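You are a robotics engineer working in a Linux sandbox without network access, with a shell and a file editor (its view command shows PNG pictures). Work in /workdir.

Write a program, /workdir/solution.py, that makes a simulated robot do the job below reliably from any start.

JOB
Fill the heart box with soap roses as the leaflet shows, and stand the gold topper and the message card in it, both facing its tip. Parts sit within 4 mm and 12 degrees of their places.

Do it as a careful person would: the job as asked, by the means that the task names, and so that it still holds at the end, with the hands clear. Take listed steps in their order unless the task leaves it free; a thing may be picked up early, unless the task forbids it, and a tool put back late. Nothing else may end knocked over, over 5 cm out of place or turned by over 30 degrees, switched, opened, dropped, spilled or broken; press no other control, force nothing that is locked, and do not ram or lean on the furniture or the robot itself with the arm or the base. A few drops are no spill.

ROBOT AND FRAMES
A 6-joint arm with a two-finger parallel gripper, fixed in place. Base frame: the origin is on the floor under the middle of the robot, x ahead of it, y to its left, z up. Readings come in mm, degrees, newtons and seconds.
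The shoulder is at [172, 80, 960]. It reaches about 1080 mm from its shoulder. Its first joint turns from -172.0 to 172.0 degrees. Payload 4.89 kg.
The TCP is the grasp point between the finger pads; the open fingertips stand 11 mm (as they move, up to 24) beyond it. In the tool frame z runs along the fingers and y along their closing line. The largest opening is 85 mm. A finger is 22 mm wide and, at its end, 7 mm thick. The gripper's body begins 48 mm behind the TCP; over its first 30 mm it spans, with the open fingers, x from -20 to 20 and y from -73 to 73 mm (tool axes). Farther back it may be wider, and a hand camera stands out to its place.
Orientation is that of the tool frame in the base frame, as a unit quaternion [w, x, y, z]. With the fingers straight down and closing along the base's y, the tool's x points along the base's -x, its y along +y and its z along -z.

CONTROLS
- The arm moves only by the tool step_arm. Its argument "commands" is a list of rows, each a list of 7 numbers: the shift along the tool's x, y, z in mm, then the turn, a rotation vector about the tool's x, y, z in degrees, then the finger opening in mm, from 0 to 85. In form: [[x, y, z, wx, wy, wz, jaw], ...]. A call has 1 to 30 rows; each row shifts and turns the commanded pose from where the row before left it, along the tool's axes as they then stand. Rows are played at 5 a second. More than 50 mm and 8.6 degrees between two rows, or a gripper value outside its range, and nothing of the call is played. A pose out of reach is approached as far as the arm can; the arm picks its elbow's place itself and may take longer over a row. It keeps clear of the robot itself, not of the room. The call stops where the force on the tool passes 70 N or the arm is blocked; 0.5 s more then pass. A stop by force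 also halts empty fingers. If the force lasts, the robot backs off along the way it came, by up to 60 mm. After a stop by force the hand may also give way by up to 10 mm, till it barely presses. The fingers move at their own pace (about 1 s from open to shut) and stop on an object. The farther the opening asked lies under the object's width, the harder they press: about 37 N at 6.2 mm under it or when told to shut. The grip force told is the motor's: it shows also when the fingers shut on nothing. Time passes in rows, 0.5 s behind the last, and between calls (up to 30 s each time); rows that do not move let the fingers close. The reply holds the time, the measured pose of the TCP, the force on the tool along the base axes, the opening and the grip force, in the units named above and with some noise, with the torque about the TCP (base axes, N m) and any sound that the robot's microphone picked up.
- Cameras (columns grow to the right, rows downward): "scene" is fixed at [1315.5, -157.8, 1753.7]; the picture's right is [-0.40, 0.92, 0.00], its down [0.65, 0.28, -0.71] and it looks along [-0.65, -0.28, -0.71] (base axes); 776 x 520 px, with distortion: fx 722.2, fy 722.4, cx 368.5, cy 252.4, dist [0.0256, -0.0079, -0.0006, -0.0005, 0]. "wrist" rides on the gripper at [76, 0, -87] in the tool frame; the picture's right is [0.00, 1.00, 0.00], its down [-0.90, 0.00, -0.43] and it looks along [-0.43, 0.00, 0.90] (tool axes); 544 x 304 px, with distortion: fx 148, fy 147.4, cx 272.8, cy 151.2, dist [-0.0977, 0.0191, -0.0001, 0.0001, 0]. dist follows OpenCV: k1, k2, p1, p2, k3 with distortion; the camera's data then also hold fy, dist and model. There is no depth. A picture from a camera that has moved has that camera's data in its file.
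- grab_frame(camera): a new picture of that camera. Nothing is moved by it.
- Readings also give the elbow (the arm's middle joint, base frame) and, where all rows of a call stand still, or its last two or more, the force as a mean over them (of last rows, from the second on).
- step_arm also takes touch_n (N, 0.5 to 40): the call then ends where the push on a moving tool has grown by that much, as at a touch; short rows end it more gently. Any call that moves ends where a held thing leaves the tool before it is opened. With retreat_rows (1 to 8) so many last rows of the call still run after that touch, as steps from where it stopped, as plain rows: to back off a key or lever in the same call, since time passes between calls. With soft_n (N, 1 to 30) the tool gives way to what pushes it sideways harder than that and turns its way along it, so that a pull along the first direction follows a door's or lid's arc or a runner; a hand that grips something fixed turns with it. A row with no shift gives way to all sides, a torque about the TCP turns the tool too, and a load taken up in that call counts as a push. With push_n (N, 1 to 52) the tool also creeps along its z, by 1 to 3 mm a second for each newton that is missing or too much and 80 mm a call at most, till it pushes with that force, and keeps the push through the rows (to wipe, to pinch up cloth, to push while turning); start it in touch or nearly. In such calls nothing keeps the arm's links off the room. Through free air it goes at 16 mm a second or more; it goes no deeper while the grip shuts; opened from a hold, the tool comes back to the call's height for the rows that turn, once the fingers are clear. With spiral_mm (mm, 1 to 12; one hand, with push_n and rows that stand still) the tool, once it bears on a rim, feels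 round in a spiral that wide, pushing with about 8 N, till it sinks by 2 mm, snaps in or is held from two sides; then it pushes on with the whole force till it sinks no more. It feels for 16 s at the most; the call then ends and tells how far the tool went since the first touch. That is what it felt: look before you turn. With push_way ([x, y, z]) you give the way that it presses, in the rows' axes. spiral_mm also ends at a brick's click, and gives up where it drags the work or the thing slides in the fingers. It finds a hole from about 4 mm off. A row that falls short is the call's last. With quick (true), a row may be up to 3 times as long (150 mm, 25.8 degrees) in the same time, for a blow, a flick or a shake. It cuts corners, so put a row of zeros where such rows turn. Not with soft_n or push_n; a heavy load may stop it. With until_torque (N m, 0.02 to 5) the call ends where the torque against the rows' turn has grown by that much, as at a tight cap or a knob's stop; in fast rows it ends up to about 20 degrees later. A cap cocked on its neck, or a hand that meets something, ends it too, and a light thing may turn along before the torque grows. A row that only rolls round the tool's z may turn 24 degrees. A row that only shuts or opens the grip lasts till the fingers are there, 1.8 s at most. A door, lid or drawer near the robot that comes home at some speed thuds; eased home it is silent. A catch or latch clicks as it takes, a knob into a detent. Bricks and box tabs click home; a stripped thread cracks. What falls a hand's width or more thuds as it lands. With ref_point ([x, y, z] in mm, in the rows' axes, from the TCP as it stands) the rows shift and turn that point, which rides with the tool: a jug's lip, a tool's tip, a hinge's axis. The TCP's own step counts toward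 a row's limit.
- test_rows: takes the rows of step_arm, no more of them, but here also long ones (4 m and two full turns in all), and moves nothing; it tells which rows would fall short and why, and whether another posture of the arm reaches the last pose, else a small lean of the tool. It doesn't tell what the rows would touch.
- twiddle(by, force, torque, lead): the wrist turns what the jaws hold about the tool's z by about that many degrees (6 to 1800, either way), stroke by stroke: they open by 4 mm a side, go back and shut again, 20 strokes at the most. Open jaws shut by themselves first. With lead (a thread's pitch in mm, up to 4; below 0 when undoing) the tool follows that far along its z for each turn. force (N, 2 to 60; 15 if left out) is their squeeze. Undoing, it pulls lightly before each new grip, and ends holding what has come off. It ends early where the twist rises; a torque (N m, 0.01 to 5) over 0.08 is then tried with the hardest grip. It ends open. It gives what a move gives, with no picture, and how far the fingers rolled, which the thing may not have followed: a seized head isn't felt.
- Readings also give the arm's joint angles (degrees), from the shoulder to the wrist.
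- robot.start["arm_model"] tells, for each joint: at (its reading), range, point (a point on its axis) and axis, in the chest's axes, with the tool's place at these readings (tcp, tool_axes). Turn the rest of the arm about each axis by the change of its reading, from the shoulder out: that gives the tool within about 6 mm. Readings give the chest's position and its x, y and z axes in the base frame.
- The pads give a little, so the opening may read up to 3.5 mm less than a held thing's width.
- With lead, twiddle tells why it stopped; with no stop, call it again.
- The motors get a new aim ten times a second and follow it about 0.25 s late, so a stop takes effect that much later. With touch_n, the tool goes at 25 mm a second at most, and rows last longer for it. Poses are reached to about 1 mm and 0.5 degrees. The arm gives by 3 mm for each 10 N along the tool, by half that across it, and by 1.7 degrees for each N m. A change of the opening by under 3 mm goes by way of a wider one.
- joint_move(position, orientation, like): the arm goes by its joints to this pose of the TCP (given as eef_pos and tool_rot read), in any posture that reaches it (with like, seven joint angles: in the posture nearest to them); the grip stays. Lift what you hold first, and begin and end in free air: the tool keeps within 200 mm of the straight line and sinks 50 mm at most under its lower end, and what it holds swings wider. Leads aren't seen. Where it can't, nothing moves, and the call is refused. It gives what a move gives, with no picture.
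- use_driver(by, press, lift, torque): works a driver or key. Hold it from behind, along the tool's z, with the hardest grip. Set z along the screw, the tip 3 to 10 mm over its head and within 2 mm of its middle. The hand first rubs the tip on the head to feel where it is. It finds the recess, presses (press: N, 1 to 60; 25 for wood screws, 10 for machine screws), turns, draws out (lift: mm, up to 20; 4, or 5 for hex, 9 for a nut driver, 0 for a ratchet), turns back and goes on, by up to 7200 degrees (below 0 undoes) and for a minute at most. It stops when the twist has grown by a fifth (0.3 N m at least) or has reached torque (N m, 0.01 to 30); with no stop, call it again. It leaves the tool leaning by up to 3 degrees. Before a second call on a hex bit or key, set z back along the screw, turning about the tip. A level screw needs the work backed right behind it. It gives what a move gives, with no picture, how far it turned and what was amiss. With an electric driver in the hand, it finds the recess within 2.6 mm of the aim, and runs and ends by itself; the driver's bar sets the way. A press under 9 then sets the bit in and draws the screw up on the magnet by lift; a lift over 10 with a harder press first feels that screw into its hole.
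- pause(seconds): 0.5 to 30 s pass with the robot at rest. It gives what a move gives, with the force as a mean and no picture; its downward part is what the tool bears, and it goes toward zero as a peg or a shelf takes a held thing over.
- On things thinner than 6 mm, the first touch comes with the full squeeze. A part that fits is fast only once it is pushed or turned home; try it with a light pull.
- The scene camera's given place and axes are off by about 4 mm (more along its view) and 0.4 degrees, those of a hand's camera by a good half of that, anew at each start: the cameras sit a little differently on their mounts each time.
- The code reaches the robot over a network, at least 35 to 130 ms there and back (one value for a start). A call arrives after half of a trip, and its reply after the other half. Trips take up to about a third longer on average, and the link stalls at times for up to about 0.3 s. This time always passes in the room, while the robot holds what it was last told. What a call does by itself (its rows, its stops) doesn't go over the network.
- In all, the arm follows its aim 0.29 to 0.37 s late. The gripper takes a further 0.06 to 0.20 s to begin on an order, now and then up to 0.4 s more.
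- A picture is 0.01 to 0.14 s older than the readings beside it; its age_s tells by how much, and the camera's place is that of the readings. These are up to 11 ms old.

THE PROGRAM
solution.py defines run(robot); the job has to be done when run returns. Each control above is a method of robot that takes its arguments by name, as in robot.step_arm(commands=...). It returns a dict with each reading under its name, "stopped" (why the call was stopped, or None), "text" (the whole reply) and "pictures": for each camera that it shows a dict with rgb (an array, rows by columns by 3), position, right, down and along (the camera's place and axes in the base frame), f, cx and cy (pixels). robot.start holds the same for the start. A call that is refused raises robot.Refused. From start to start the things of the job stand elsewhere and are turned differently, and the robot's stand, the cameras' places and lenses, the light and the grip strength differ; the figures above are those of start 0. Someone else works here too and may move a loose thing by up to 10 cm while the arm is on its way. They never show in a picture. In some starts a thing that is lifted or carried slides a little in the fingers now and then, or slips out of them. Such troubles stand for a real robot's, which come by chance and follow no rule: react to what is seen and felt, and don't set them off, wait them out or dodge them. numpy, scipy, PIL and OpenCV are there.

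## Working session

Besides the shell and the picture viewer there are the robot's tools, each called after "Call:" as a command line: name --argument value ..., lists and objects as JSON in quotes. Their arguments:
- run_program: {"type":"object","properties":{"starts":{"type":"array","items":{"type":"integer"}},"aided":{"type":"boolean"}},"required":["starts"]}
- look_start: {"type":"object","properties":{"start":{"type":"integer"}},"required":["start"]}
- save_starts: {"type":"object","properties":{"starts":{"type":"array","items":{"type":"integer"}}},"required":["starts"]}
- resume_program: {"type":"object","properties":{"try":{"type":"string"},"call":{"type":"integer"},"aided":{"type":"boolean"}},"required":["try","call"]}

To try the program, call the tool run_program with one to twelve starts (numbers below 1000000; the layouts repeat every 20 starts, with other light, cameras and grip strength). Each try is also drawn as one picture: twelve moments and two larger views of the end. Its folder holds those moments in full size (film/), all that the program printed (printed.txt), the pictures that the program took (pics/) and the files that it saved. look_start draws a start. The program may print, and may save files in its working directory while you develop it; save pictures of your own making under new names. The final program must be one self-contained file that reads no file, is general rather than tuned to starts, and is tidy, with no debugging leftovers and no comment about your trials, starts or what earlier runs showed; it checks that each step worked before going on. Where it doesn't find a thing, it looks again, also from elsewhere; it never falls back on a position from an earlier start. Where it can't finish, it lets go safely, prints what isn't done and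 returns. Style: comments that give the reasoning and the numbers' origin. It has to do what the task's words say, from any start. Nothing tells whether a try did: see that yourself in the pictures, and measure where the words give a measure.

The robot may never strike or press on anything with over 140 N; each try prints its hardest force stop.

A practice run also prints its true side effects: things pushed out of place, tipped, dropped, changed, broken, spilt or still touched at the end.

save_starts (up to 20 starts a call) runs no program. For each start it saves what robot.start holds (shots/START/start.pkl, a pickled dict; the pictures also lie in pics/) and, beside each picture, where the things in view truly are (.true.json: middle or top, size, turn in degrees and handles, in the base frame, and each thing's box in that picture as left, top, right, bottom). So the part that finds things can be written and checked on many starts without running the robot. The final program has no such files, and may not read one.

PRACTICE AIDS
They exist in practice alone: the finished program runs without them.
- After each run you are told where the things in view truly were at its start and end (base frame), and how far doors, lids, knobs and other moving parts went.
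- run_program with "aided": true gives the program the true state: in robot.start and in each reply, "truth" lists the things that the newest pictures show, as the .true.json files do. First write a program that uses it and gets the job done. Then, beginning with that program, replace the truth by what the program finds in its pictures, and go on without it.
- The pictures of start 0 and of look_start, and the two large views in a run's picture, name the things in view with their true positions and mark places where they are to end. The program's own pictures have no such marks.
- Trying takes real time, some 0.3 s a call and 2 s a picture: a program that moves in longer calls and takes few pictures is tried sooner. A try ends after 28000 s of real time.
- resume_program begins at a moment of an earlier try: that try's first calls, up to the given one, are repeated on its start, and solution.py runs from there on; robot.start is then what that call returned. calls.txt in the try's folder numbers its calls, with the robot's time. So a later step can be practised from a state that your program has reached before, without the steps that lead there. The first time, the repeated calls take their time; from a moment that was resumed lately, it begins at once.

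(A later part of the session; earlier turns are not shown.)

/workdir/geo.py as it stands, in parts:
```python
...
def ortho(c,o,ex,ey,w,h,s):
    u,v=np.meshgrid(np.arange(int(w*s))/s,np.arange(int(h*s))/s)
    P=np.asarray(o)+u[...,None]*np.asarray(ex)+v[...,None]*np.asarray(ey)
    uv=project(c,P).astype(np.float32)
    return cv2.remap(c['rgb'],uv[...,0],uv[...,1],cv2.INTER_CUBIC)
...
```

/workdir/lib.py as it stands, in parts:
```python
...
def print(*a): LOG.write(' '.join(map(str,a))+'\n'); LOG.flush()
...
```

Call:
run_program --starts '[1,8,9,14,17,26]' --aided true

```text
start 1: the program ran to its end; ended at 31 s after 23 calls; force stops 0; side effects: none; picture: runs/009_start1/film.png
truly, at the start (base frame, mm): red soap rose middle [700.0, -580.0, 776.0], turned 180.0 degrees; red soap rose middle [816.0, -580.0, 776.0], turned 180.0 degrees; red soap rose middle [758.0, -522.0, 776.0], turned 180.0 degrees; pink soap rose middle [758.0, -580.0, 776.0], turned 180.0 degrees; red soap rose middle [700.0, -464.0, 776.0], turned 180.0 degrees; pink soap rose middle [816.0, -522.0, 776.0], turned 180.0 degrees; red soap rose middle [816.0, -464.0, 776.0], turned 180.0 degrees; red soap rose middle [262.0, -580.0, 776.0], turned 180.0 degrees; pink soap rose middle [320.0, -580.0, 776.0], turned 180.0 degrees; white soap rose middle [700.0, -522.0, 776.0], turned 180.0 degrees; pink soap rose middle [262.0, -522.0, 776.0], turned 180.0 degrees; red soap rose middle [204.0, -580.0, 776.0], turned 180.0 degrees; red soap rose middle [204.0, -522.0, 776.0], turned 180.0 degrees; pink soap rose middle [262.0, -464.0, 776.0], turned 180.0 degrees; red soap rose middle [320.0, -464.0, 776.0], turned 180.0 degrees; red soap rose middle [204.0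, -464.0, 776.0], turned 180.0 degrees
truly, at the end (base frame, mm): red soap rose middle [700.0, -580.0, 776.0], turned 180.0 degrees; red soap rose middle [816.0, -580.0, 776.0], turned 180.0 degrees; red soap rose middle [758.0, -522.0, 776.0], turned 180.0 degrees; pink soap rose middle [758.0, -580.0, 776.0], turned 180.0 degrees; red soap rose middle [700.0, -464.0, 776.0], turned 180.0 degrees; pink soap rose middle [816.0, -522.0, 776.0], turned 180.0 degrees; red soap rose middle [816.0, -464.0, 776.0], turned 180.0 degrees; red soap rose middle [262.0, -580.0, 776.0], turned 180.0 degrees; pink soap rose middle [320.0, -580.0, 776.0], turned 180.0 degrees; white soap rose middle [700.0, -522.0, 776.0], turned 180.0 degrees; pink soap rose middle [262.0, -522.0, 776.0], turned 180.0 degrees; red soap rose middle [204.0, -580.0, 776.0], turned 180.0 degrees; red soap rose middle [204.0, -522.0, 776.0], turned 180.0 degrees; pink soap rose middle [262.0, -464.0, 776.0], turned 180.0 degrees; red soap rose middle [320.0, -464.0, 776.0], turned 180.0 degrees; red soap rose middle [204.0, -464.0, 776.0], turned 180.0 degrees

start 8: the program ran to its end; ended at 30 s after 23 calls; force stops 0; side effects: none; picture: runs/009_start8/film.png
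truly, at the start (base frame, mm): red soap rose middle [700.0, -580.0, 776.0], turned 180.0 degrees; red soap rose middle [816.0, -580.0, 776.0], turned 180.0 degrees; red soap rose middle [758.0, -522.0, 776.0], turned 180.0 degrees; pink soap rose middle [758.0, -580.0, 776.0], turned 180.0 degrees; red soap rose middle [700.0, -464.0, 776.0], turned 180.0 degrees; pink soap rose middle [816.0, -522.0, 776.0], turned 180.0 degrees; red soap rose middle [816.0, -464.0, 776.0], turned 180.0 degrees; red soap rose middle [262.0, -580.0, 776.0], turned 180.0 degrees; pink soap rose middle [320.0, -580.0, 776.0], turned 180.0 degrees; white soap rose middle [700.0, -522.0, 776.0], turned 180.0 degrees; pink soap rose middle [262.0, -522.0, 776.0], turned 180.0 degrees; red soap rose middle [204.0, -580.0, 776.0], turned 180.0 degrees; red soap rose middle [204.0, -522.0, 776.0], turned 180.0 degrees; pink soap rose middle [262.0, -464.0, 776.0], turned 180.0 degrees; red soap rose middle [320.0, -464.0, 776.0], turned 180.0 degrees; red soap rose middle [204.0, -464.0, 776.0], turned 180.0 degrees
truly, at the end (base frame, mm): red soap rose middle [700.0, -580.0, 776.0], turned 180.0 degrees; red soap rose middle [816.0, -580.0, 776.0], turned 180.0 degrees; red soap rose middle [758.0, -522.0, 776.0], turned 180.0 degrees; pink soap rose middle [758.0, -580.0, 776.0], turned 180.0 degrees; red soap rose middle [700.0, -464.0, 776.0], turned 180.0 degrees; pink soap rose middle [816.0, -522.0, 776.0], turned 180.0 degrees; red soap rose middle [816.0, -464.0, 776.0], turned 180.0 degrees; red soap rose middle [262.0, -580.0, 776.0], turned 180.0 degrees; pink soap rose middle [320.0, -580.0, 776.0], turned 180.0 degrees; white soap rose middle [700.0, -522.0, 776.0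], turned 180.0 degrees; pink soap rose middle [262.0, -522.0, 776.0], turned 180.0 degrees; red soap rose middle [204.0, -580.0, 776.0], turned 180.0 degrees; red soap rose middle [204.0, -522.0, 776.0], turned 180.0 degrees; pink soap rose middle [262.0, -464.0, 776.0], turned 180.0 degrees; red soap rose middle [320.0, -464.0, 776.0], turned 180.0 degrees; red soap rose middle [204.0, -464.0, 776.0], turned 180.0 degrees

start 9: the program ran to its end; ended at 31 s after 23 calls; force stops 0; side effects: none; picture: runs/009_start9/film.png
truly, at the start (base frame, mm): red soap rose middle [700.0, -580.0, 776.0], turned 180.0 degrees; red soap rose middle [816.0, -580.0, 776.0], turned 180.0 degrees; red soap rose middle [758.0, -522.0, 776.0], turned 180.0 degrees; pink soap rose middle [758.0, -580.0, 776.0], turned 180.0 degrees; red soap rose middle [700.0, -464.0, 776.0], turned 180.0 degrees; pink soap rose middle [816.0, -522.0, 776.0], turned 180.0 degrees; red soap rose middle [816.0, -464.0, 776.0], turned 180.0 degrees; red soap rose middle [262.0, -580.0, 776.0], turned 180.0 degrees; pink soap rose middle [320.0, -580.0, 776.0], turned 180.0 degrees; white soap rose middle [700.0, -522.0, 776.0], turned 180.0 degrees; pink soap rose middle [262.0, -522.0, 776.0], turned 180.0 degrees; red soap rose middle [204.0, -580.0, 776.0], turned 180.0 degrees; red soap rose middle [204.0, -522.0, 776.0], turned 180.0 degrees; pink soap rose middle [262.0, -464.0, 776.0], turned 180.0 degrees; red soap rose middle [320.0, -464.0, 776.0], turned 180.0 degrees; red soap rose middle [204.0, -464.0, 776.0], turned 180.0 degrees
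truly, at the end (base frame, mm): red soap rose middle [700.0, -580.0, 776.0], turned 180.0 degrees; red soap rose middle [816.0, -580.0, 776.0], turned 180.0 degrees; red soap rose middle [758.0, -522.0, 776.0], turned 180.0 degrees; pink soap rose middle [758.0, -580.0, 776.0], turned 180.0 degrees; red soap rose middle [700.0, -464.0, 776.0], turned 180.0 degrees; pink soap rose middle [816.0, -522.0, 776.0], turned 180.0 degrees; red soap rose middle [816.0, -464.0, 776.0], turned 180.0 degrees; red soap rose middle [262.0, -580.0, 776.0], turned 180.0 degrees; pink soap rose middle [320.0, -580.0, 776.0], turned 180.0 degrees; white soap rose middle [700.0, -522.0, 776.0], turned 180.0 degrees; pink soap rose middle [262.0, -522.0, 776.0], turned 180.0 degrees; red soap rose middle [204.0, -580.0, 776.0], turned 180.0 degrees; red soap rose middle [204.0, -522.0, 776.0], turned 180.0 degrees; pink soap rose middle [262.0, -464.0, 776.0], turned 180.0 degrees; red soap rose middle [320.0, -464.0, 776.0], turned 180.0 degrees; red soap rose middle [204.0, -464.0, 776.0], turned 180.0 degrees

start 14: the program ran to its end; ended at 30 s after 23 calls; force stops 0; side effects: none; picture: runs/009_start14/film.png
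truly, at the start (base frame, mm): red soap rose middle [700.0, -580.0, 776.0], turned 180.0 degrees; red soap rose middle [816.0, -580.0, 776.0], turned 180.0 degrees; red soap rose middle [758.0, -522.0, 776.0], turned 180.0 degrees; pink soap rose middle [758.0, -580.0, 776.0], turned 180.0 degrees; red soap rose middle [700.0, -464.0, 776.0], turned 180.0 degrees; pink soap rose middle [816.0, -522.0, 776.0], turned 180.0 degrees; red soap rose middle [816.0, -464.0, 776.0], turned 180.0 degrees; red soap rose middle [262.0, -580.0, 776.0], turned 180.0 degrees; pink soap rose middle [320.0, -580.0, 776.0], turned 180.0 degrees; white soap rose middle [700.0, -522.0, 776.0], turned 180.0 degrees; pink soap rose middle [262.0, -522.0, 776.0], turned 180.0 degrees; red soap rose middle [204.0, -580.0, 776.0], turned 180.0 degrees; red soap rose middle [204.0, -522.0, 776.0], turned 180.0 degrees; pink soap rose middle [262.0, -464.0, 776.0], turned 180.0 degrees; red soap rose middle [320.0, -464.0, 776.0], turned 180.0 degrees; red soap rose middle [204.0, -464.0, 776.0], turned 180.0 degrees
truly, at the end (base frame, mm): red soap rose middle [700.0, -580.0, 776.0], turned 180.0 degrees; red soap rose middle [816.0, -580.0, 776.0], turned 180.0 degrees; red soap rose middle [758.0, -522.0, 776.0], turned 180.0 degrees; pink soap rose middle [758.0, -580.0, 776.0], turned 180.0 degrees; red soap rose middle [700.0, -464.0, 776.0], turned 180.0 degrees; pink soap rose middle [816.0, -522.0, 776.0], turned 180.0 degrees; red soap rose middle [816.0, -464.0, 776.0], turned 180.0 degrees; red soap rose middle [262.0, -580.0, 776.0], turned 180.0 degrees; pink soap rose middle [320.0, -580.0, 776.0], turned 180.0 degrees; white soap rose middle [700.0, -522.0, 776.0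], turned 180.0 degrees; pink soap rose middle [262.0, -522.0, 776.0], turned 180.0 degrees; red soap rose middle [204.0, -580.0, 776.0], turned 180.0 degrees; red soap rose middle [204.0, -522.0, 776.0], turned 180.0 degrees; pink soap rose middle [262.0, -464.0, 776.0], turned 180.0 degrees; red soap rose middle [320.0, -464.0, 776.0], turned 180.0 degrees; red soap rose middle [204.0, -464.0, 776.0], turned 180.0 degrees

start 17: the program ran to its end; ended at 30 s after 23 calls; force stops 0; side effects: none; picture: runs/009_start17/film.png
truly, at the start (base frame, mm): red soap rose middle [700.0, -580.0, 776.0], turned 180.0 degrees; red soap rose middle [816.0, -580.0, 776.0], turned 180.0 degrees; red soap rose middle [758.0, -522.0, 776.0], turned 180.0 degrees; pink soap rose middle [758.0, -580.0, 776.0], turned 180.0 degrees; red soap rose middle [700.0, -464.0, 776.0], turned 180.0 degrees; pink soap rose middle [816.0, -522.0, 776.0], turned 180.0 degrees; red soap rose middle [816.0, -464.0, 776.0], turned 180.0 degrees; red soap rose middle [262.0, -580.0, 776.0], turned 180.0 degrees; pink soap rose middle [320.0, -580.0, 776.0], turned 180.0 degrees; white soap rose middle [700.0, -522.0, 776.0], turned 180.0 degrees; pink soap rose middle [262.0, -522.0, 776.0], turned 180.0 degrees; red soap rose middle [204.0, -580.0, 776.0], turned 180.0 degrees; red soap rose middle [204.0, -522.0, 776.0], turned 180.0 degrees; pink soap rose middle [262.0, -464.0, 776.0], turned 180.0 degrees; red soap rose middle [320.0, -464.0, 776.0], turned 180.0 degrees; red soap rose middle [204.0, -464.0, 776.0], turned 180.0 degrees
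truly, at the end (base frame, mm): red soap rose middle [700.0, -580.0, 776.0], turned 180.0 degrees; red soap rose middle [816.0, -580.0, 776.0], turned 180.0 degrees; red soap rose middle [758.0, -522.0, 776.0], turned 180.0 degrees; pink soap rose middle [758.0, -580.0, 776.0], turned 180.0 degrees; red soap rose middle [700.0, -464.0, 776.0], turned 180.0 degrees; pink soap rose middle [816.0, -522.0, 776.0], turned 180.0 degrees; red soap rose middle [816.0, -464.0, 776.0], turned 180.0 degrees; red soap rose middle [262.0, -580.0, 776.0], turned 180.0 degrees; pink soap rose middle [320.0, -580.0, 776.0], turned 180.0 degrees; white soap rose middle [700.0, -522.0, 776.0], turned 180.0 degrees; pink soap rose middle [262.0, -522.0, 776.0], turned 180.0 degrees; red soap rose middle [204.0, -580.0, 776.0], turned 180.0 degrees; red soap rose middle [204.0, -522.0, 776.0], turned 180.0 degrees; pink soap rose middle [262.0, -464.0, 776.0], turned 180.0 degrees; red soap rose middle [320.0, -464.0, 776.0], turned 180.0 degrees; red soap rose middle [204.0, -464.0, 776.0], turned 180.0 degrees

start 26: the program ran to its end; ended at 32 s after 23 calls; force stops 0; side effects: none; picture: runs/009_start26/film.png
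truly, at the start (base frame, mm): red soap rose middle [700.0, -580.0, 776.0], turned 180.0 degrees; red soap rose middle [816.0, -580.0, 776.0], turned 180.0 degrees; red soap rose middle [758.0, -522.0, 776.0], turned 180.0 degrees; pink soap rose middle [758.0, -580.0, 776.0], turned 180.0 degrees; red soap rose middle [700.0, -464.0, 776.0], turned 180.0 degrees; pink soap rose middle [816.0, -522.0, 776.0], turned 180.0 degrees; red soap rose middle [816.0, -464.0, 776.0], turned 180.0 degrees; red soap rose middle [262.0, -580.0, 776.0], turned 180.0 degrees; pink soap rose middle [320.0, -580.0, 776.0], turned 180.0 degrees; white soap rose middle [700.0, -522.0, 776.0], turned 180.0 degrees; pink soap rose middle [262.0, -522.0, 776.0], turned 180.0 degrees; red soap rose middle [204.0, -580.0, 776.0], turned 180.0 degrees; red soap rose middle [204.0, -522.0, 776.0], turned 180.0 degrees; pink soap rose middle [262.0, -464.0, 776.0], turned 180.0 degrees; red soap rose middle [320.0, -464.0, 776.0], turned 180.0 degrees; red soap rose middle [204.0, -464.0, 776.0], turned 180.0 degrees
truly, at the end (base frame, mm): red soap rose middle [700.0, -580.0, 776.0], turned 180.0 degrees; red soap rose middle [816.0, -580.0, 776.0], turned 180.0 degrees; red soap rose middle [758.0, -522.0, 776.0], turned 180.0 degrees; pink soap rose middle [758.0, -580.0, 776.0], turned 180.0 degrees; red soap rose middle [700.0, -464.0, 776.0], turned 180.0 degrees; pink soap rose middle [816.0, -522.0, 776.0], turned 180.0 degrees; red soap rose middle [816.0, -464.0, 776.0], turned 180.0 degrees; red soap rose middle [262.0, -580.0, 776.0], turned 180.0 degrees; pink soap rose middle [320.0, -580.0, 776.0], turned 180.0 degrees; white soap rose middle [700.0, -522.0, 776.0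], turned 180.0 degrees; pink soap rose middle [262.0, -522.0, 776.0], turned 180.0 degrees; red soap rose middle [204.0, -580.0, 776.0], turned 180.0 degrees; red soap rose middle [204.0, -522.0, 776.0], turned 180.0 degrees; pink soap rose middle [262.0, -464.0, 776.0], turned 180.0 degrees; red soap rose middle [320.0, -464.0, 776.0], turned 180.0 degrees; red soap rose middle [204.0, -464.0, 776.0], turned 180.0 degrees
```

Call:
save_starts --starts '[20,21,22,23,24,25,26,27,28,29,30,31,32,33,34,35,36,37,38,39]'

```text
shots/20: start.pkl, pics/000_scene.true.json, pics/000_wrist.true.json
shots/21: start.pkl, pics/000_scene.true.json, pics/000_wrist.true.json
shots/22: start.pkl, pics/000_scene.true.json, pics/000_wrist.true.json
shots/23: start.pkl, pics/000_scene.true.json, pics/000_wrist.true.json
shots/24: start.pkl, pics/000_scene.true.json, pics/000_wrist.true.json
shots/25: start.pkl, pics/000_scene.true.json, pics/000_wrist.true.json
shots/26: start.pkl, pics/000_scene.true.json, pics/000_wrist.true.json
shots/27: start.pkl, pics/000_scene.true.json, pics/000_wrist.true.json
shots/28: start.pkl, pics/000_scene.true.json, pics/000_wrist.true.json
shots/29: start.pkl, pics/000_scene.true.json, pics/000_wrist.true.json
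shots/30: start.pkl, pics/000_scene.true.json, pics/000_wrist.true.json
shots/31: start.pkl, pics/000_scene.true.json, pics/000_wrist.true.json
shots/32: start.pkl, pics/000_scene.true.json, pics/000_wrist.true.json
shots/33: start.pkl, pics/000_scene.true.json, pics/000_wrist.true.json
shots/34: start.pkl, pics/000_scene.true.json, pics/000_wrist.true.json
shots/35: start.pkl, pics/000_scene.true.json, pics/000_wrist.true.json
shots/36: start.pkl, pics/000_scene.true.json, pics/000_wrist.true.json
shots/37: start.pkl, pics/000_scene.true.json, pics/000_wrist.true.json
shots/38: start.pkl, pics/000_scene.true.json, pics/000_wrist.true.json
shots/39: start.pkl, pics/000_scene.true.json, pics/000_wrist.true.json
```

```bash
cd /workdir && ls && cat geo.py lib.py ba.py mont.py crop.py && cat solution.py | tail -60 && ls runs/009_start1
```

```text
ba.py
crop.py
e0.npy
geo.py
lib.py
mont.py
pics
runs
shots
solution.py
start0
t.py
v
import numpy as np, cv2, pickle
def project(c,P):
    P=np.asarray(P,float); d=P-np.asarray(c['position'])
    z=d@np.asarray(c['along']); x=d@np.asarray(c['right'])/z; y=d@np.asarray(c['down'])/z
    k1,k2,p1,p2,k3=c['dist']; r2=x*x+y*y; k=1+k1*r2+k2*r2**2+k3*r2**3
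    xd=x*k+2*p1*x*y+p2*(r2+2*x*x); yd=y*k+p1*(r2+2*y*y)+2*p2*x*y
    return np.stack([c['f']*xd+c['cx'],c['fy']*yd+c['cy']],-1)
def rays(c,uv):
    uv=np.asarray(uv,float).reshape(-1,1,2)
    K=np.array([[c['f'],0,c['cx']],[0,c['fy'],c['cy']],[0,0,1]])
    n=cv2.undistortPointsIter(uv,K,np.asarray(c['dist'],float),None,None,(3,50,1e-8)).reshape(-1,2)
    return n[:,:1]*np.asarray(c['right'])+n[:,1:]*np.asarray(c['down'])+np.asarray(c['along'])
def onplane(c,uv,z):
    r=rays(c,uv); p=np.asarray(c['position']); return p+r*((z-p[2])/r[:,2:3])
def ortho(c,o,ex,ey,w,h,s):
    u,v=np.meshgrid(np.arange(int(w*s))/s,np.arange(int(h*s))/s)
    P=np.asarray(o)+u[...,None]*np.asarray(ex)+v[...,None]*np.asarray(ey)
    uv=project(c,P).astype(np.float32)
    return cv2.remap(c['rgb'],uv[...,0],uv[...,1],cv2.INTER_CUBIC)
def start(i): return pickle.load(open(f'/workdir/shots/{i}/start.pkl','rb'))
LOG=open('log.txt','w')
def print(*a): LOG.write(' '.join(map(str,a))+'\n'); LOG.flush()
import numpy as np, cv2, pickle
from scipy.spatial.transform import Rotation as Rot
def pose(r):
    q=r['tool_rot']; return np.array(r['eef_pos'],float), Rot.from_quat([q[1],q[2],q[3],q[0]]).as_matrix()
def down(yaw,lean=0):
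    a=np.radians(yaw); x=np.array([np.cos(a),np.sin(a),0]); z=np.array([0,0,-1.]); R=np.stack([x,np.cross(z,x),z],1)
    return R@Rot.from_rotvec([0,-np.radians(lean),0]).as_matrix()
class Arm:
    def __init__(s,robot):
        s.robot=robot; s.r=robot.start; s.p,s.R=pose(s.r); s.jaw=85; s.n=0
    def rows(s,p,R,jaw,step=45,p0=None,R0=None):
        p0=s.p if p0 is None else p0; R0=s.R if R0 is None else R0
        w=Rot.from_matrix(R0.T@R).as_rotvec(); d=np.asarray(p)-p0
        n=max(1,int(np.ceil(max(np.linalg.norm(d)/step,np.degrees(np.linalg.norm(w))/8))))
        out=[]
        for k in range(n):
            Rk=R0@Rot.from_rotvec(w*k/n).as_matrix()
            out.append([*map(float,Rk.T@d/n),*map(float,np.degrees(w/n)),float(jaw)])
        return out
    def go(s,p=None,R=None,jaw=None,step=45,still=0,**kw):
        p=s.p if p is None else np.asarray(p,float); R=s.R if R is None else R; s.jaw=s.jaw if jaw is None else jaw
        rows=s.rows(p,R,s.jaw,step)+[[0,0,0,0,0,0,float(s.jaw)]]*still
        for k in range(0,len(rows),30):
            s.r=s.robot.step_arm(commands=rows[k:k+30],**kw)
            if s.r['stopped']: break
        pm,Rm=pose(s.r)
        print('go t=%.1f'%s.r['time_s'],p.round(1),'err',(pm-p).round(2),np.degrees(Rot.from_matrix(Rm@R.T).as_rotvec()).round(2),'w',s.r['gripper_width'],s.r['grip_force'],'F',s.r['ft_force'],s.r['torque'],s.r['stopped'],list(s.r.get('pictures',{})))
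        if s.r['stopped']: s.p,s.R=pm,Rm; print(s.r['text'])
        else: s.p,s.R=p,R
        return s.r
    def snap(s,name,cam='wrist'):
        r=s.robot.grab_frame(camera=cam); c=dict(r['pictures'][cam]); c['tcp']=pose(r if 'eef_pos' in r else s.r)
        pickle.dump(c,open(f'{name}.pkl','wb')); return c
from geo import *
from scipy.optimize import least_squares
from scipy.spatial.transform import Rotation as Rot
from scipy import ndimage as ndi
R='runs/003_start0/'
def dots(c):
    g=c['rgb'].astype(np.float32); G=g[...,1]
    bg=cv2.medianBlur(c['rgb'],11).astype(np.float32)
    green=(bg[...,1]>1.15*bg[...,0])&(bg[...,1]>1.1*bg[...,2])&(bg[...,1]>50)
    d=np.clip(1-G/np.maximum(bg[...,1],1),0,1)
    lab,n=ndi.label((d>0.15)&green); out=[]
    for i,s in enumerate(ndi.find_objects(lab)):
        h,w=s[0].stop-s[0].start,s[1].stop-s[1].start
        if max(h,w)>14 or d[s][lab[s]==i+1].max()<0.3: continue
        m=ndi.binary_dilation(lab==i+1); y,x=np.nonzero(m); wv=d[y,x]
        out.append([(x*wv).sum()/wv.sum(),(y*wv).sum()/wv.sum()])
    return np.array(out)
def corr(c,e):
    A=np.stack([c['right'],c['down'],c['along']],1); A=Rot.from_matrix(A).as_matrix(); B=A@Rot.from_rotvec(np.radians(e[3:6])).as_matrix()
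    d=dict(c); d['position']=c['position']+A@e[:3]; d['right'],d['down'],d['along']=B.T; return d
if __name__=='__main__':
    cs=[pickle.load(open(R+n+'.pkl','rb')) for n in ['high','box0','box1','box2','box3','boxlow','rackA','rackA2']]
    for c in cs:
        p,Rm=c['tcp']; print((Rm.T@(c['position']-p)).round(2),(Rm.T@c['along']).round(4),c['age_s'])
    g=[(-1,-2),(1,-2)]+[(i,-1) for i in range(-2,3)]+[(i,0) for i in range(-2,3)]+[(i,1) for i in (-1,0,1)]+[(0,2),(-1.9,-1.9)]
    H=np.array([[510+48*a,-498+48*b,780] for a,b in g],float)
    obs=[]
    for k,c in enumerate(cs):
        uv=dots(c); P=onplane(c,uv,780)
        for u,p in zip(uv,P):
            d=np.linalg.norm(H-p,axis=1)
            if d.min()<13: obs.append((k,d.argmin(),*u))
    obs=np.array(obs); print(len(obs))
    def res(x):
        Hh=np.c_[x[7:].reshape(-1,2),np.full(17,x[6])]; r=[]
        for k,c in enumerate(cs):
            o=obs[obs[:,0]==k]; r.append((project(corr(c,x[:6]),Hh[o[:,1].astype(int)])-o[:,2:]).ravel())
        return np.concatenate(r+[x[:3]/2.5*.15,x[3:6]/.3*.15])
    s=least_squares(res,np.r_[np.zeros(6),780,H[:,:2].ravel()],loss='soft_l1',f_scale=.3)
    print(s.x[:7].round(2),np.median(abs(s.fun)),s.fun.std()); print(s.x[7:].reshape(-1,2).round(1))
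    print(np.sqrt(np.diag(np.linalg.inv(s.jac.T@s.jac)))[:9]*.15)
    i=0
    for k in range(len(cs)):
        n=(obs[:,0]==k).sum(); r=s.fun[i:i+2*n].reshape(-1,2); i+=2*n; print(k,n,r.mean(0).round(2),r.std(0).round(2))
    np.save('e0.npy',s.x[:6])
import sys,pickle,cv2,numpy as np
out,sc,cols=sys.argv[1],float(sys.argv[2]),int(sys.argv[3]); ims=[]
for f in sys.argv[4:]:
    im=pickle.load(open(f,'rb'))['rgb'][:,:,::-1] if f.endswith('pkl') else cv2.imread(f)
    im=cv2.resize(im,None,fx=sc,fy=sc,interpolation=cv2.INTER_CUBIC if sc>1 else cv2.INTER_AREA)
    cv2.putText(im,'/'.join(f.split('/')[-3:])[-40:],(5,18),0,.55,(0,255,255),1); ims.append(im)
h,w=ims[0].shape[:2]; ims=[cv2.resize(i,(w,h)) for i in ims]
while len(ims)%cols: ims.append(ims[0]*0)
cv2.imwrite(out,np.vstack([np.hstack(ims[k:k+cols]) for k in range(0,len(ims),cols)]))
import sys,pickle,cv2,numpy as np
out=sys.argv[1]; x0,y0,x1,y1,sc,cols=map(int,sys.argv[2].split(',')); ims=[]
for f in sys.argv[3:]:
    im=pickle.load(open(f,'rb'))['rgb'][:,:,::-1] if f.endswith('pkl') else cv2.imread(f)
    im=cv2.resize(im[y0:y1,x0:x1],None,fx=sc,fy=sc,interpolation=cv2.INTER_CUBIC)
    cv2.putText(im,f.split('/')[-1][:-4],(3,14),0,.5,(0,255,255),1); ims.append(im)
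while len(ims)%cols: ims.append(ims[0]*0)
cv2.imwrite(out,np.vstack([np.hstack(ims[k:k+cols]) for k in range(0,len(ims),cols)]))
LOG=open('log.txt','w')
def print(*a): LOG.write(' '.join(map(str,a))+'\n'); LOG.flush()
import numpy as np, cv2, pickle
from scipy.spatial.transform import Rotation as Rot
def pose(r):
    q=r['tool_rot']; return np.array(r['eef_pos'],float), Rot.from_quat([q[1],q[2],q[3],q[0]]).as_matrix()
def down(yaw,lean=0):
    a=np.radians(yaw); x=np.array([np.cos(a),np.sin(a),0]); z=np.array([0,0,-1.]); R=np.stack([x,np.cross(z,x),z],1)
    return R@Rot.from_rotvec([0,-np.radians(lean),0]).as_matrix()
class Arm:
    def __init__(s,robot):
        s.robot=robot; s.r=robot.start; s.p,s.R=pose(s.r); s.jaw=85; s.n=0
    def rows(s,p,R,jaw,step=45,p0=None,R0=None):
        p0=s.p if p0 is None else p0; R0=s.R if R0 is None else R0
        w=Rot.from_matrix(R0.T@R).as_rotvec(); d=np.asarray(p)-p0
        n=max(1,int(np.ceil(max(np.linalg.norm(d)/step,np.degrees(np.linalg.norm(w))/8))))
        out=[]
        for k in range(n):
            Rk=R0@Rot.from_rotvec(w*k/n).as_matrix()
            out.append([*map(float,Rk.T@d/n),*map(float,np.degrees(w/n)),float(jaw)])
        return out
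    def go(s,p=None,R=None,jaw=None,step=45,still=0,**kw):
        p=s.p if p is None else np.asarray(p,float); R=s.R if R is None else R; s.jaw=s.jaw if jaw is None else jaw
        rows=s.rows(p,R,s.jaw,step)+[[0,0,0,0,0,0,float(s.jaw)]]*still
        for k in range(0,len(rows),30):
            s.r=s.robot.step_arm(commands=rows[k:k+30],**kw)
            if s.r['stopped']: break
        pm,Rm=pose(s.r)
        print('go t=%.1f'%s.r['time_s'],p.round(1),'err',(pm-p).round(2),np.degrees(Rot.from_matrix(Rm@R.T).as_rotvec()).round(2),'w',s.r['gripper_width'],s.r['grip_force'],'F',s.r['ft_force'],s.r['torque'],s.r['stopped'],list(s.r.get('pictures',{})))
        if s.r['stopped']: s.p,s.R=pm,Rm; print(s.r['text'])
        else: s.p,s.R=p,R
        return s.r
    def snap(s,name,cam='wrist'):
        r=s.robot.grab_frame(camera=cam); c=dict(r['pictures'][cam]); c['tcp']=pose(r if 'eef_pos' in r else s.r)
        pickle.dump(c,open(f'{name}.pkl','wb')); return c
def above(a,name,cam,yaw,lean=-25):
    R=down(yaw,lean); a.go(np.array(cam)-R@[76,0,-87],R,still=2); a.snap(name)
def run(robot):
    a=Arm(robot); B=np.array([510,-485,794.])
    a.go([510,-450,1020],down(135))
    above(a,'o0',B+[0,0,340],88,-10); above(a,'o1',B+[0,0,340],178,-10)
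    above(a,'c0',B+[-60,0,220],193,0); above(a,'c1',B+[-90,90,170],133,20); above(a,'c2',B+[0,0,230],133,-20); above(a,'c3',B+[20,60,220],73,0)
    above(a,'rA',[758,-522,1010],143,-5)
    above(a,'t0',[735,-380,1000],150,-5)
    above(a,'rB',[262,-522,1010],111,-5)
    above(a,'k0',[285,-380,1010],120,-5)
    a.go([285,-360,905],down(90,20),still=2); a.snap('k1')
c0.pkl
c1.pkl
c2.pkl
c3.pkl
calls.txt
film
film.png
k0.pkl
k1.pkl
log.txt
o0.pkl
o1.pkl
pics
printed.txt
rA.pkl
rB.pkl
solution.py
t0.pkl
```

View /workdir/start0/pics/000_scene.png

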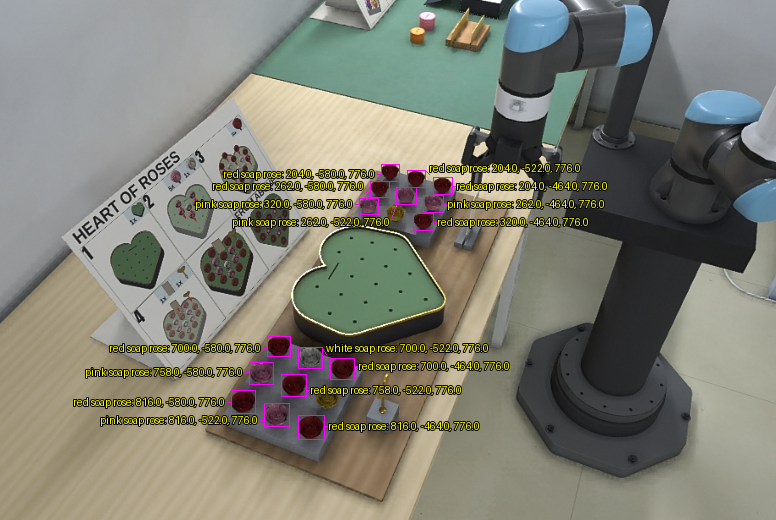

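```bash
cd /workdir && python3 mont.py v/a.png 1 3 runs/009_start1/{o0,o1,c0,c1,c2,c3,rA,t0,rB,k0,k1}.pkl && python3 mont.py v/b.png 1 3 runs/009_start{8,9,14,17,26,1}/o0.pkl runs/009_start{8,9,14,17,26,1}/o1.pkl; nproc; free -g
```

```text
2
               total        used        free      shared  buff/cache   available
Mem:               3           0           3           0           0           3
Swap:              0           0           0
```

View /workdir/v/a.png

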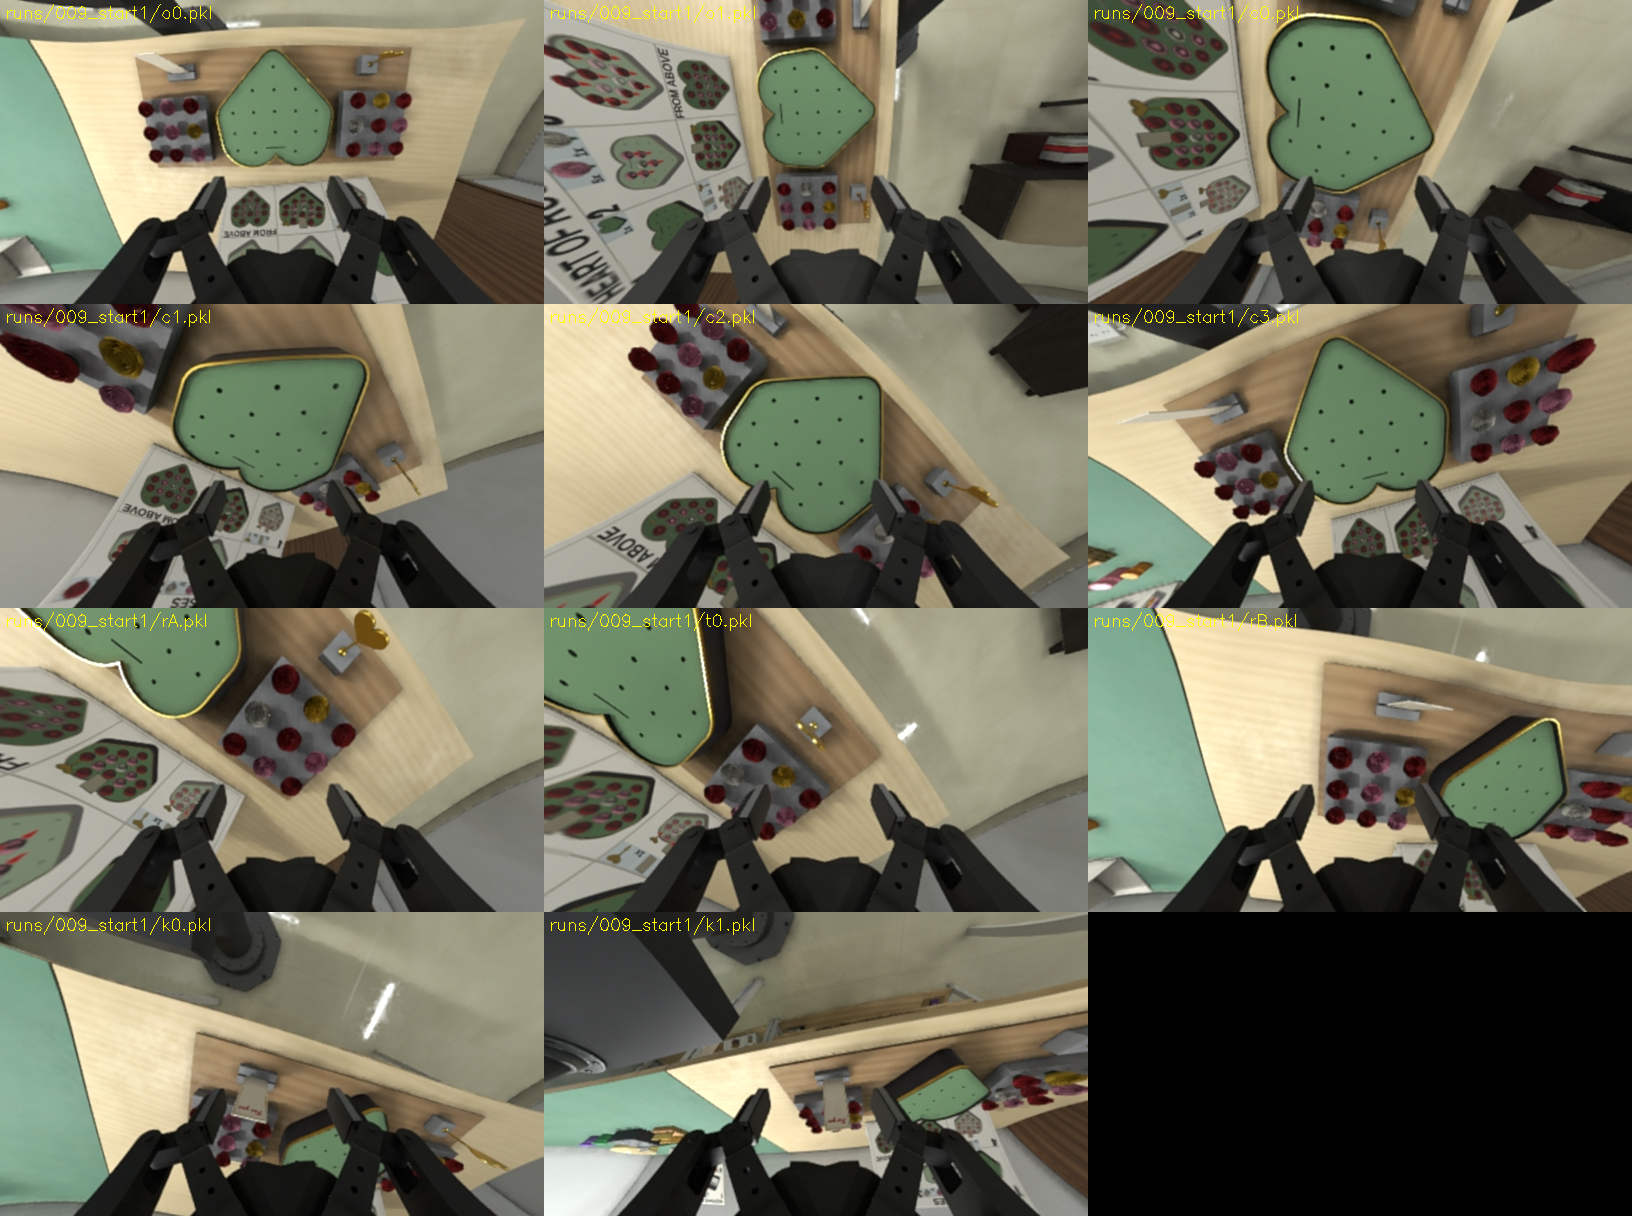

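View /workdir/v/b.png

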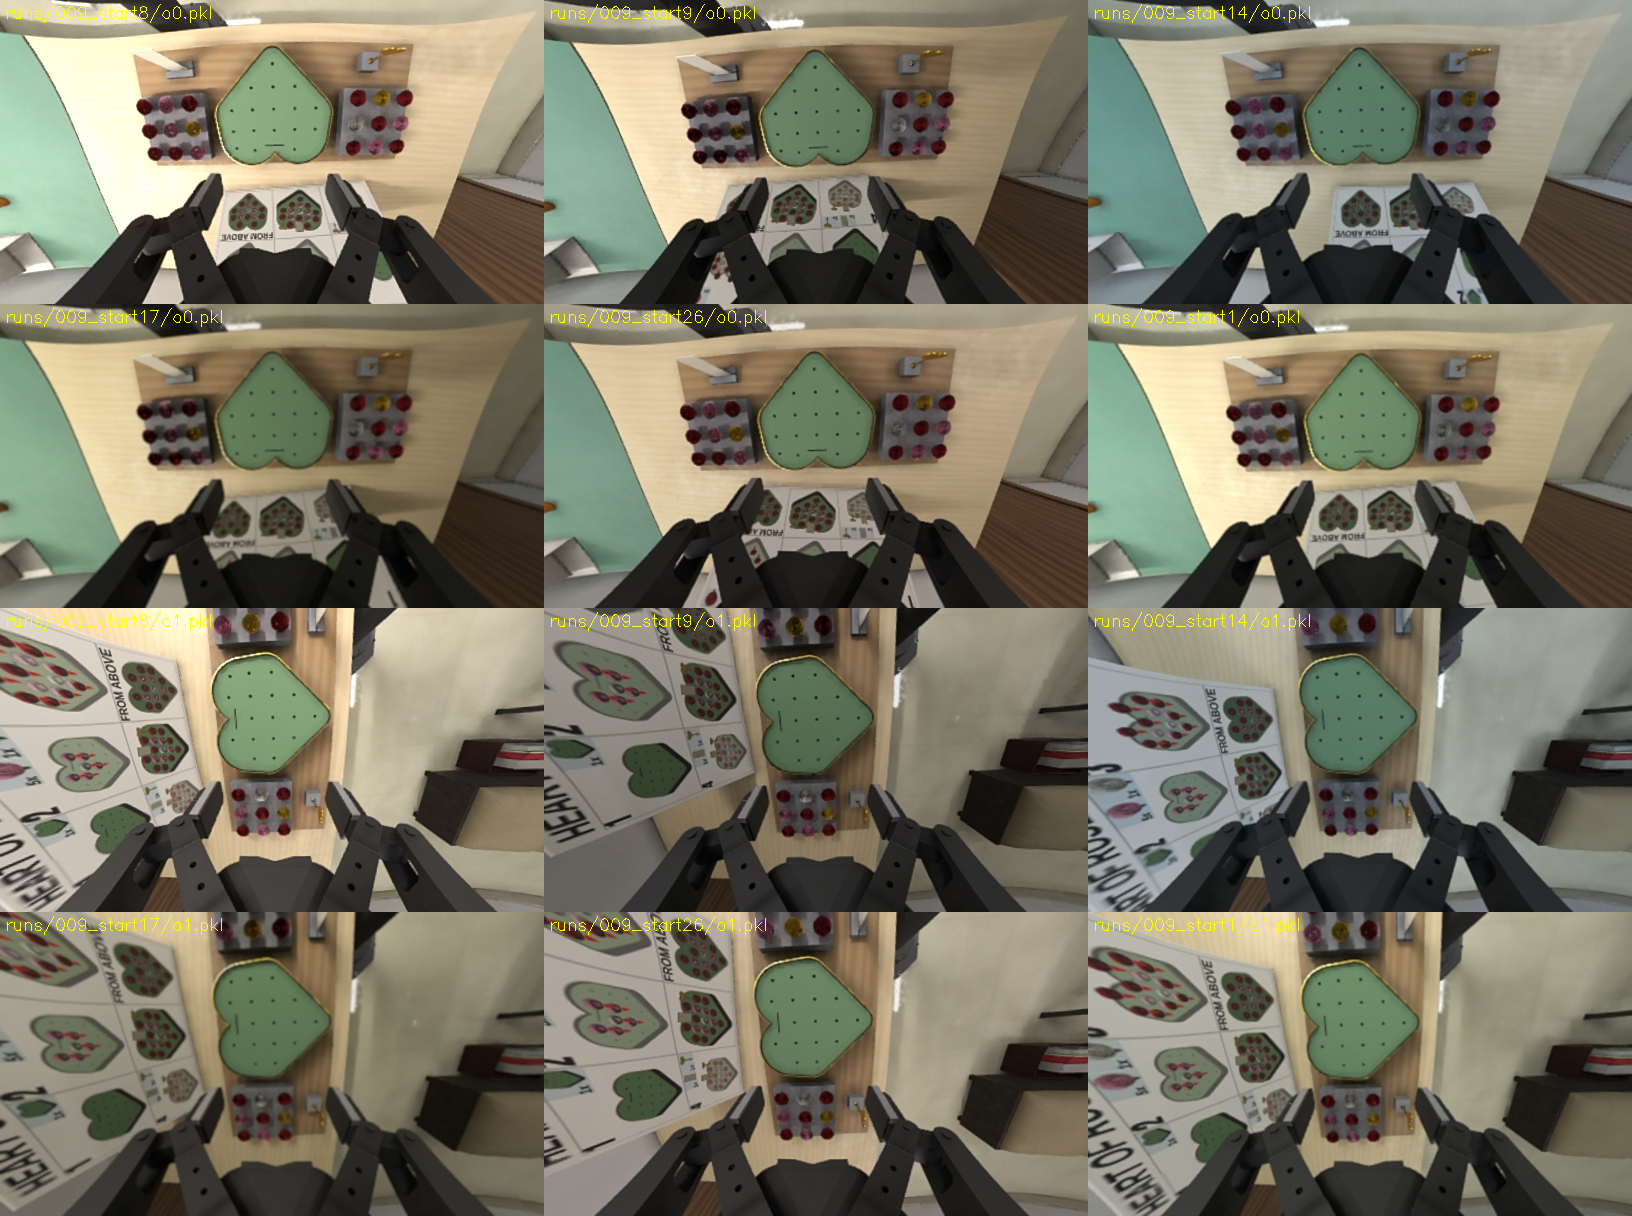

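```bash
cd /workdir && cat > t.py <<'E'
from geo import *
import glob
S=[1,8,9,14,17,26]
rows=[]
for s in S:
    L=lambda n:pickle.load(open(f'runs/009_start{s}/{n}.pkl','rb'))
    ims=[ortho(L('rA'),[758-100,-522+100,795],[1,0,0],[0,-1,0],200,200,1.3),ortho(L('rB'),[262-100,-522+100,795],[1,0,0],[0,-1,0],200,200,1.3),
     ortho(L('t0'),[735-50,-380+50,774],[1,0,0],[0,-1,0],100,100,2.6),ortho(L('rB'),[285-50,-380+50,762],[1,0,0],[0,-1,0],100,100,2.6),ortho(L('k0'),[285+70,-377,880],[-1,0,0],[0,0,-1],140,140,260/140+1e-6),ortho(L('rA'),[735-70,-380,880],[1,0,0],[0,0,-1],140,140,260/140+1e-6)]
    rows.append(np.hstack(ims))
cv2.imwrite('v/a.png',np.vstack(rows)[:,:,::-1])
E
python3 t.py; python3 crop.py v/b.png 212,90,332,210,3,5 runs/007_start2/p{0,1,2,3,4,5,6,7,8}.pkl runs/007_start2/k1.pkl; python3 -c "
import json;print(json.load(open('/workdir/shots/0/pics/000_scene.true.json'))[:2] if 0 else open([f for f in __import__('glob').glob('/workdir/shots/0/**/*.true.json',recursive=True)][0]).read()[:900])"
```

```text
{"time_s": 0.0, "things": [{"name": "red soap rose", "centre": [700.0, -580.0, 776.0], "size": [37.0, 37.0, 49.0], "yaw": 180.0, "tilt": 0, "foot_top_z": [752.0, 801.0]}, {"name": "red soap rose", "centre": [816.0, -580.0, 776.0], "size": [37.0, 37.0, 49.0], "yaw": 180.0, "tilt": 0, "foot_top_z": [752.0, 801.0]}, {"name": "red soap rose", "centre": [758.0, -522.0, 776.0], "size": [37.0, 37.0, 49.0], "yaw": 180.0, "tilt": 0, "foot_top_z": [752.0, 801.0]}, {"name": "pink soap rose", "centre": [758.0, -580.0, 776.0], "size": [37.0, 37.0, 49.0], "yaw": 180.0, "tilt": 0, "foot_top_z": [752.0, 801.0]}, {"name": "red soap rose", "centre": [700.0, -464.0, 776.0], "size": [37.0, 37.0, 49.0], "yaw": 180.0, "tilt": 0, "foot_top_z": [752.0, 801.0], "box": [215, 200, 224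, 212]}, {"name": "pink soap rose", "centre": [816.0, -522.0, 776.0], "size": [37.0, 37.0, 49.0], "yaw": 180.0, "tilt": 0, "foot_top
```

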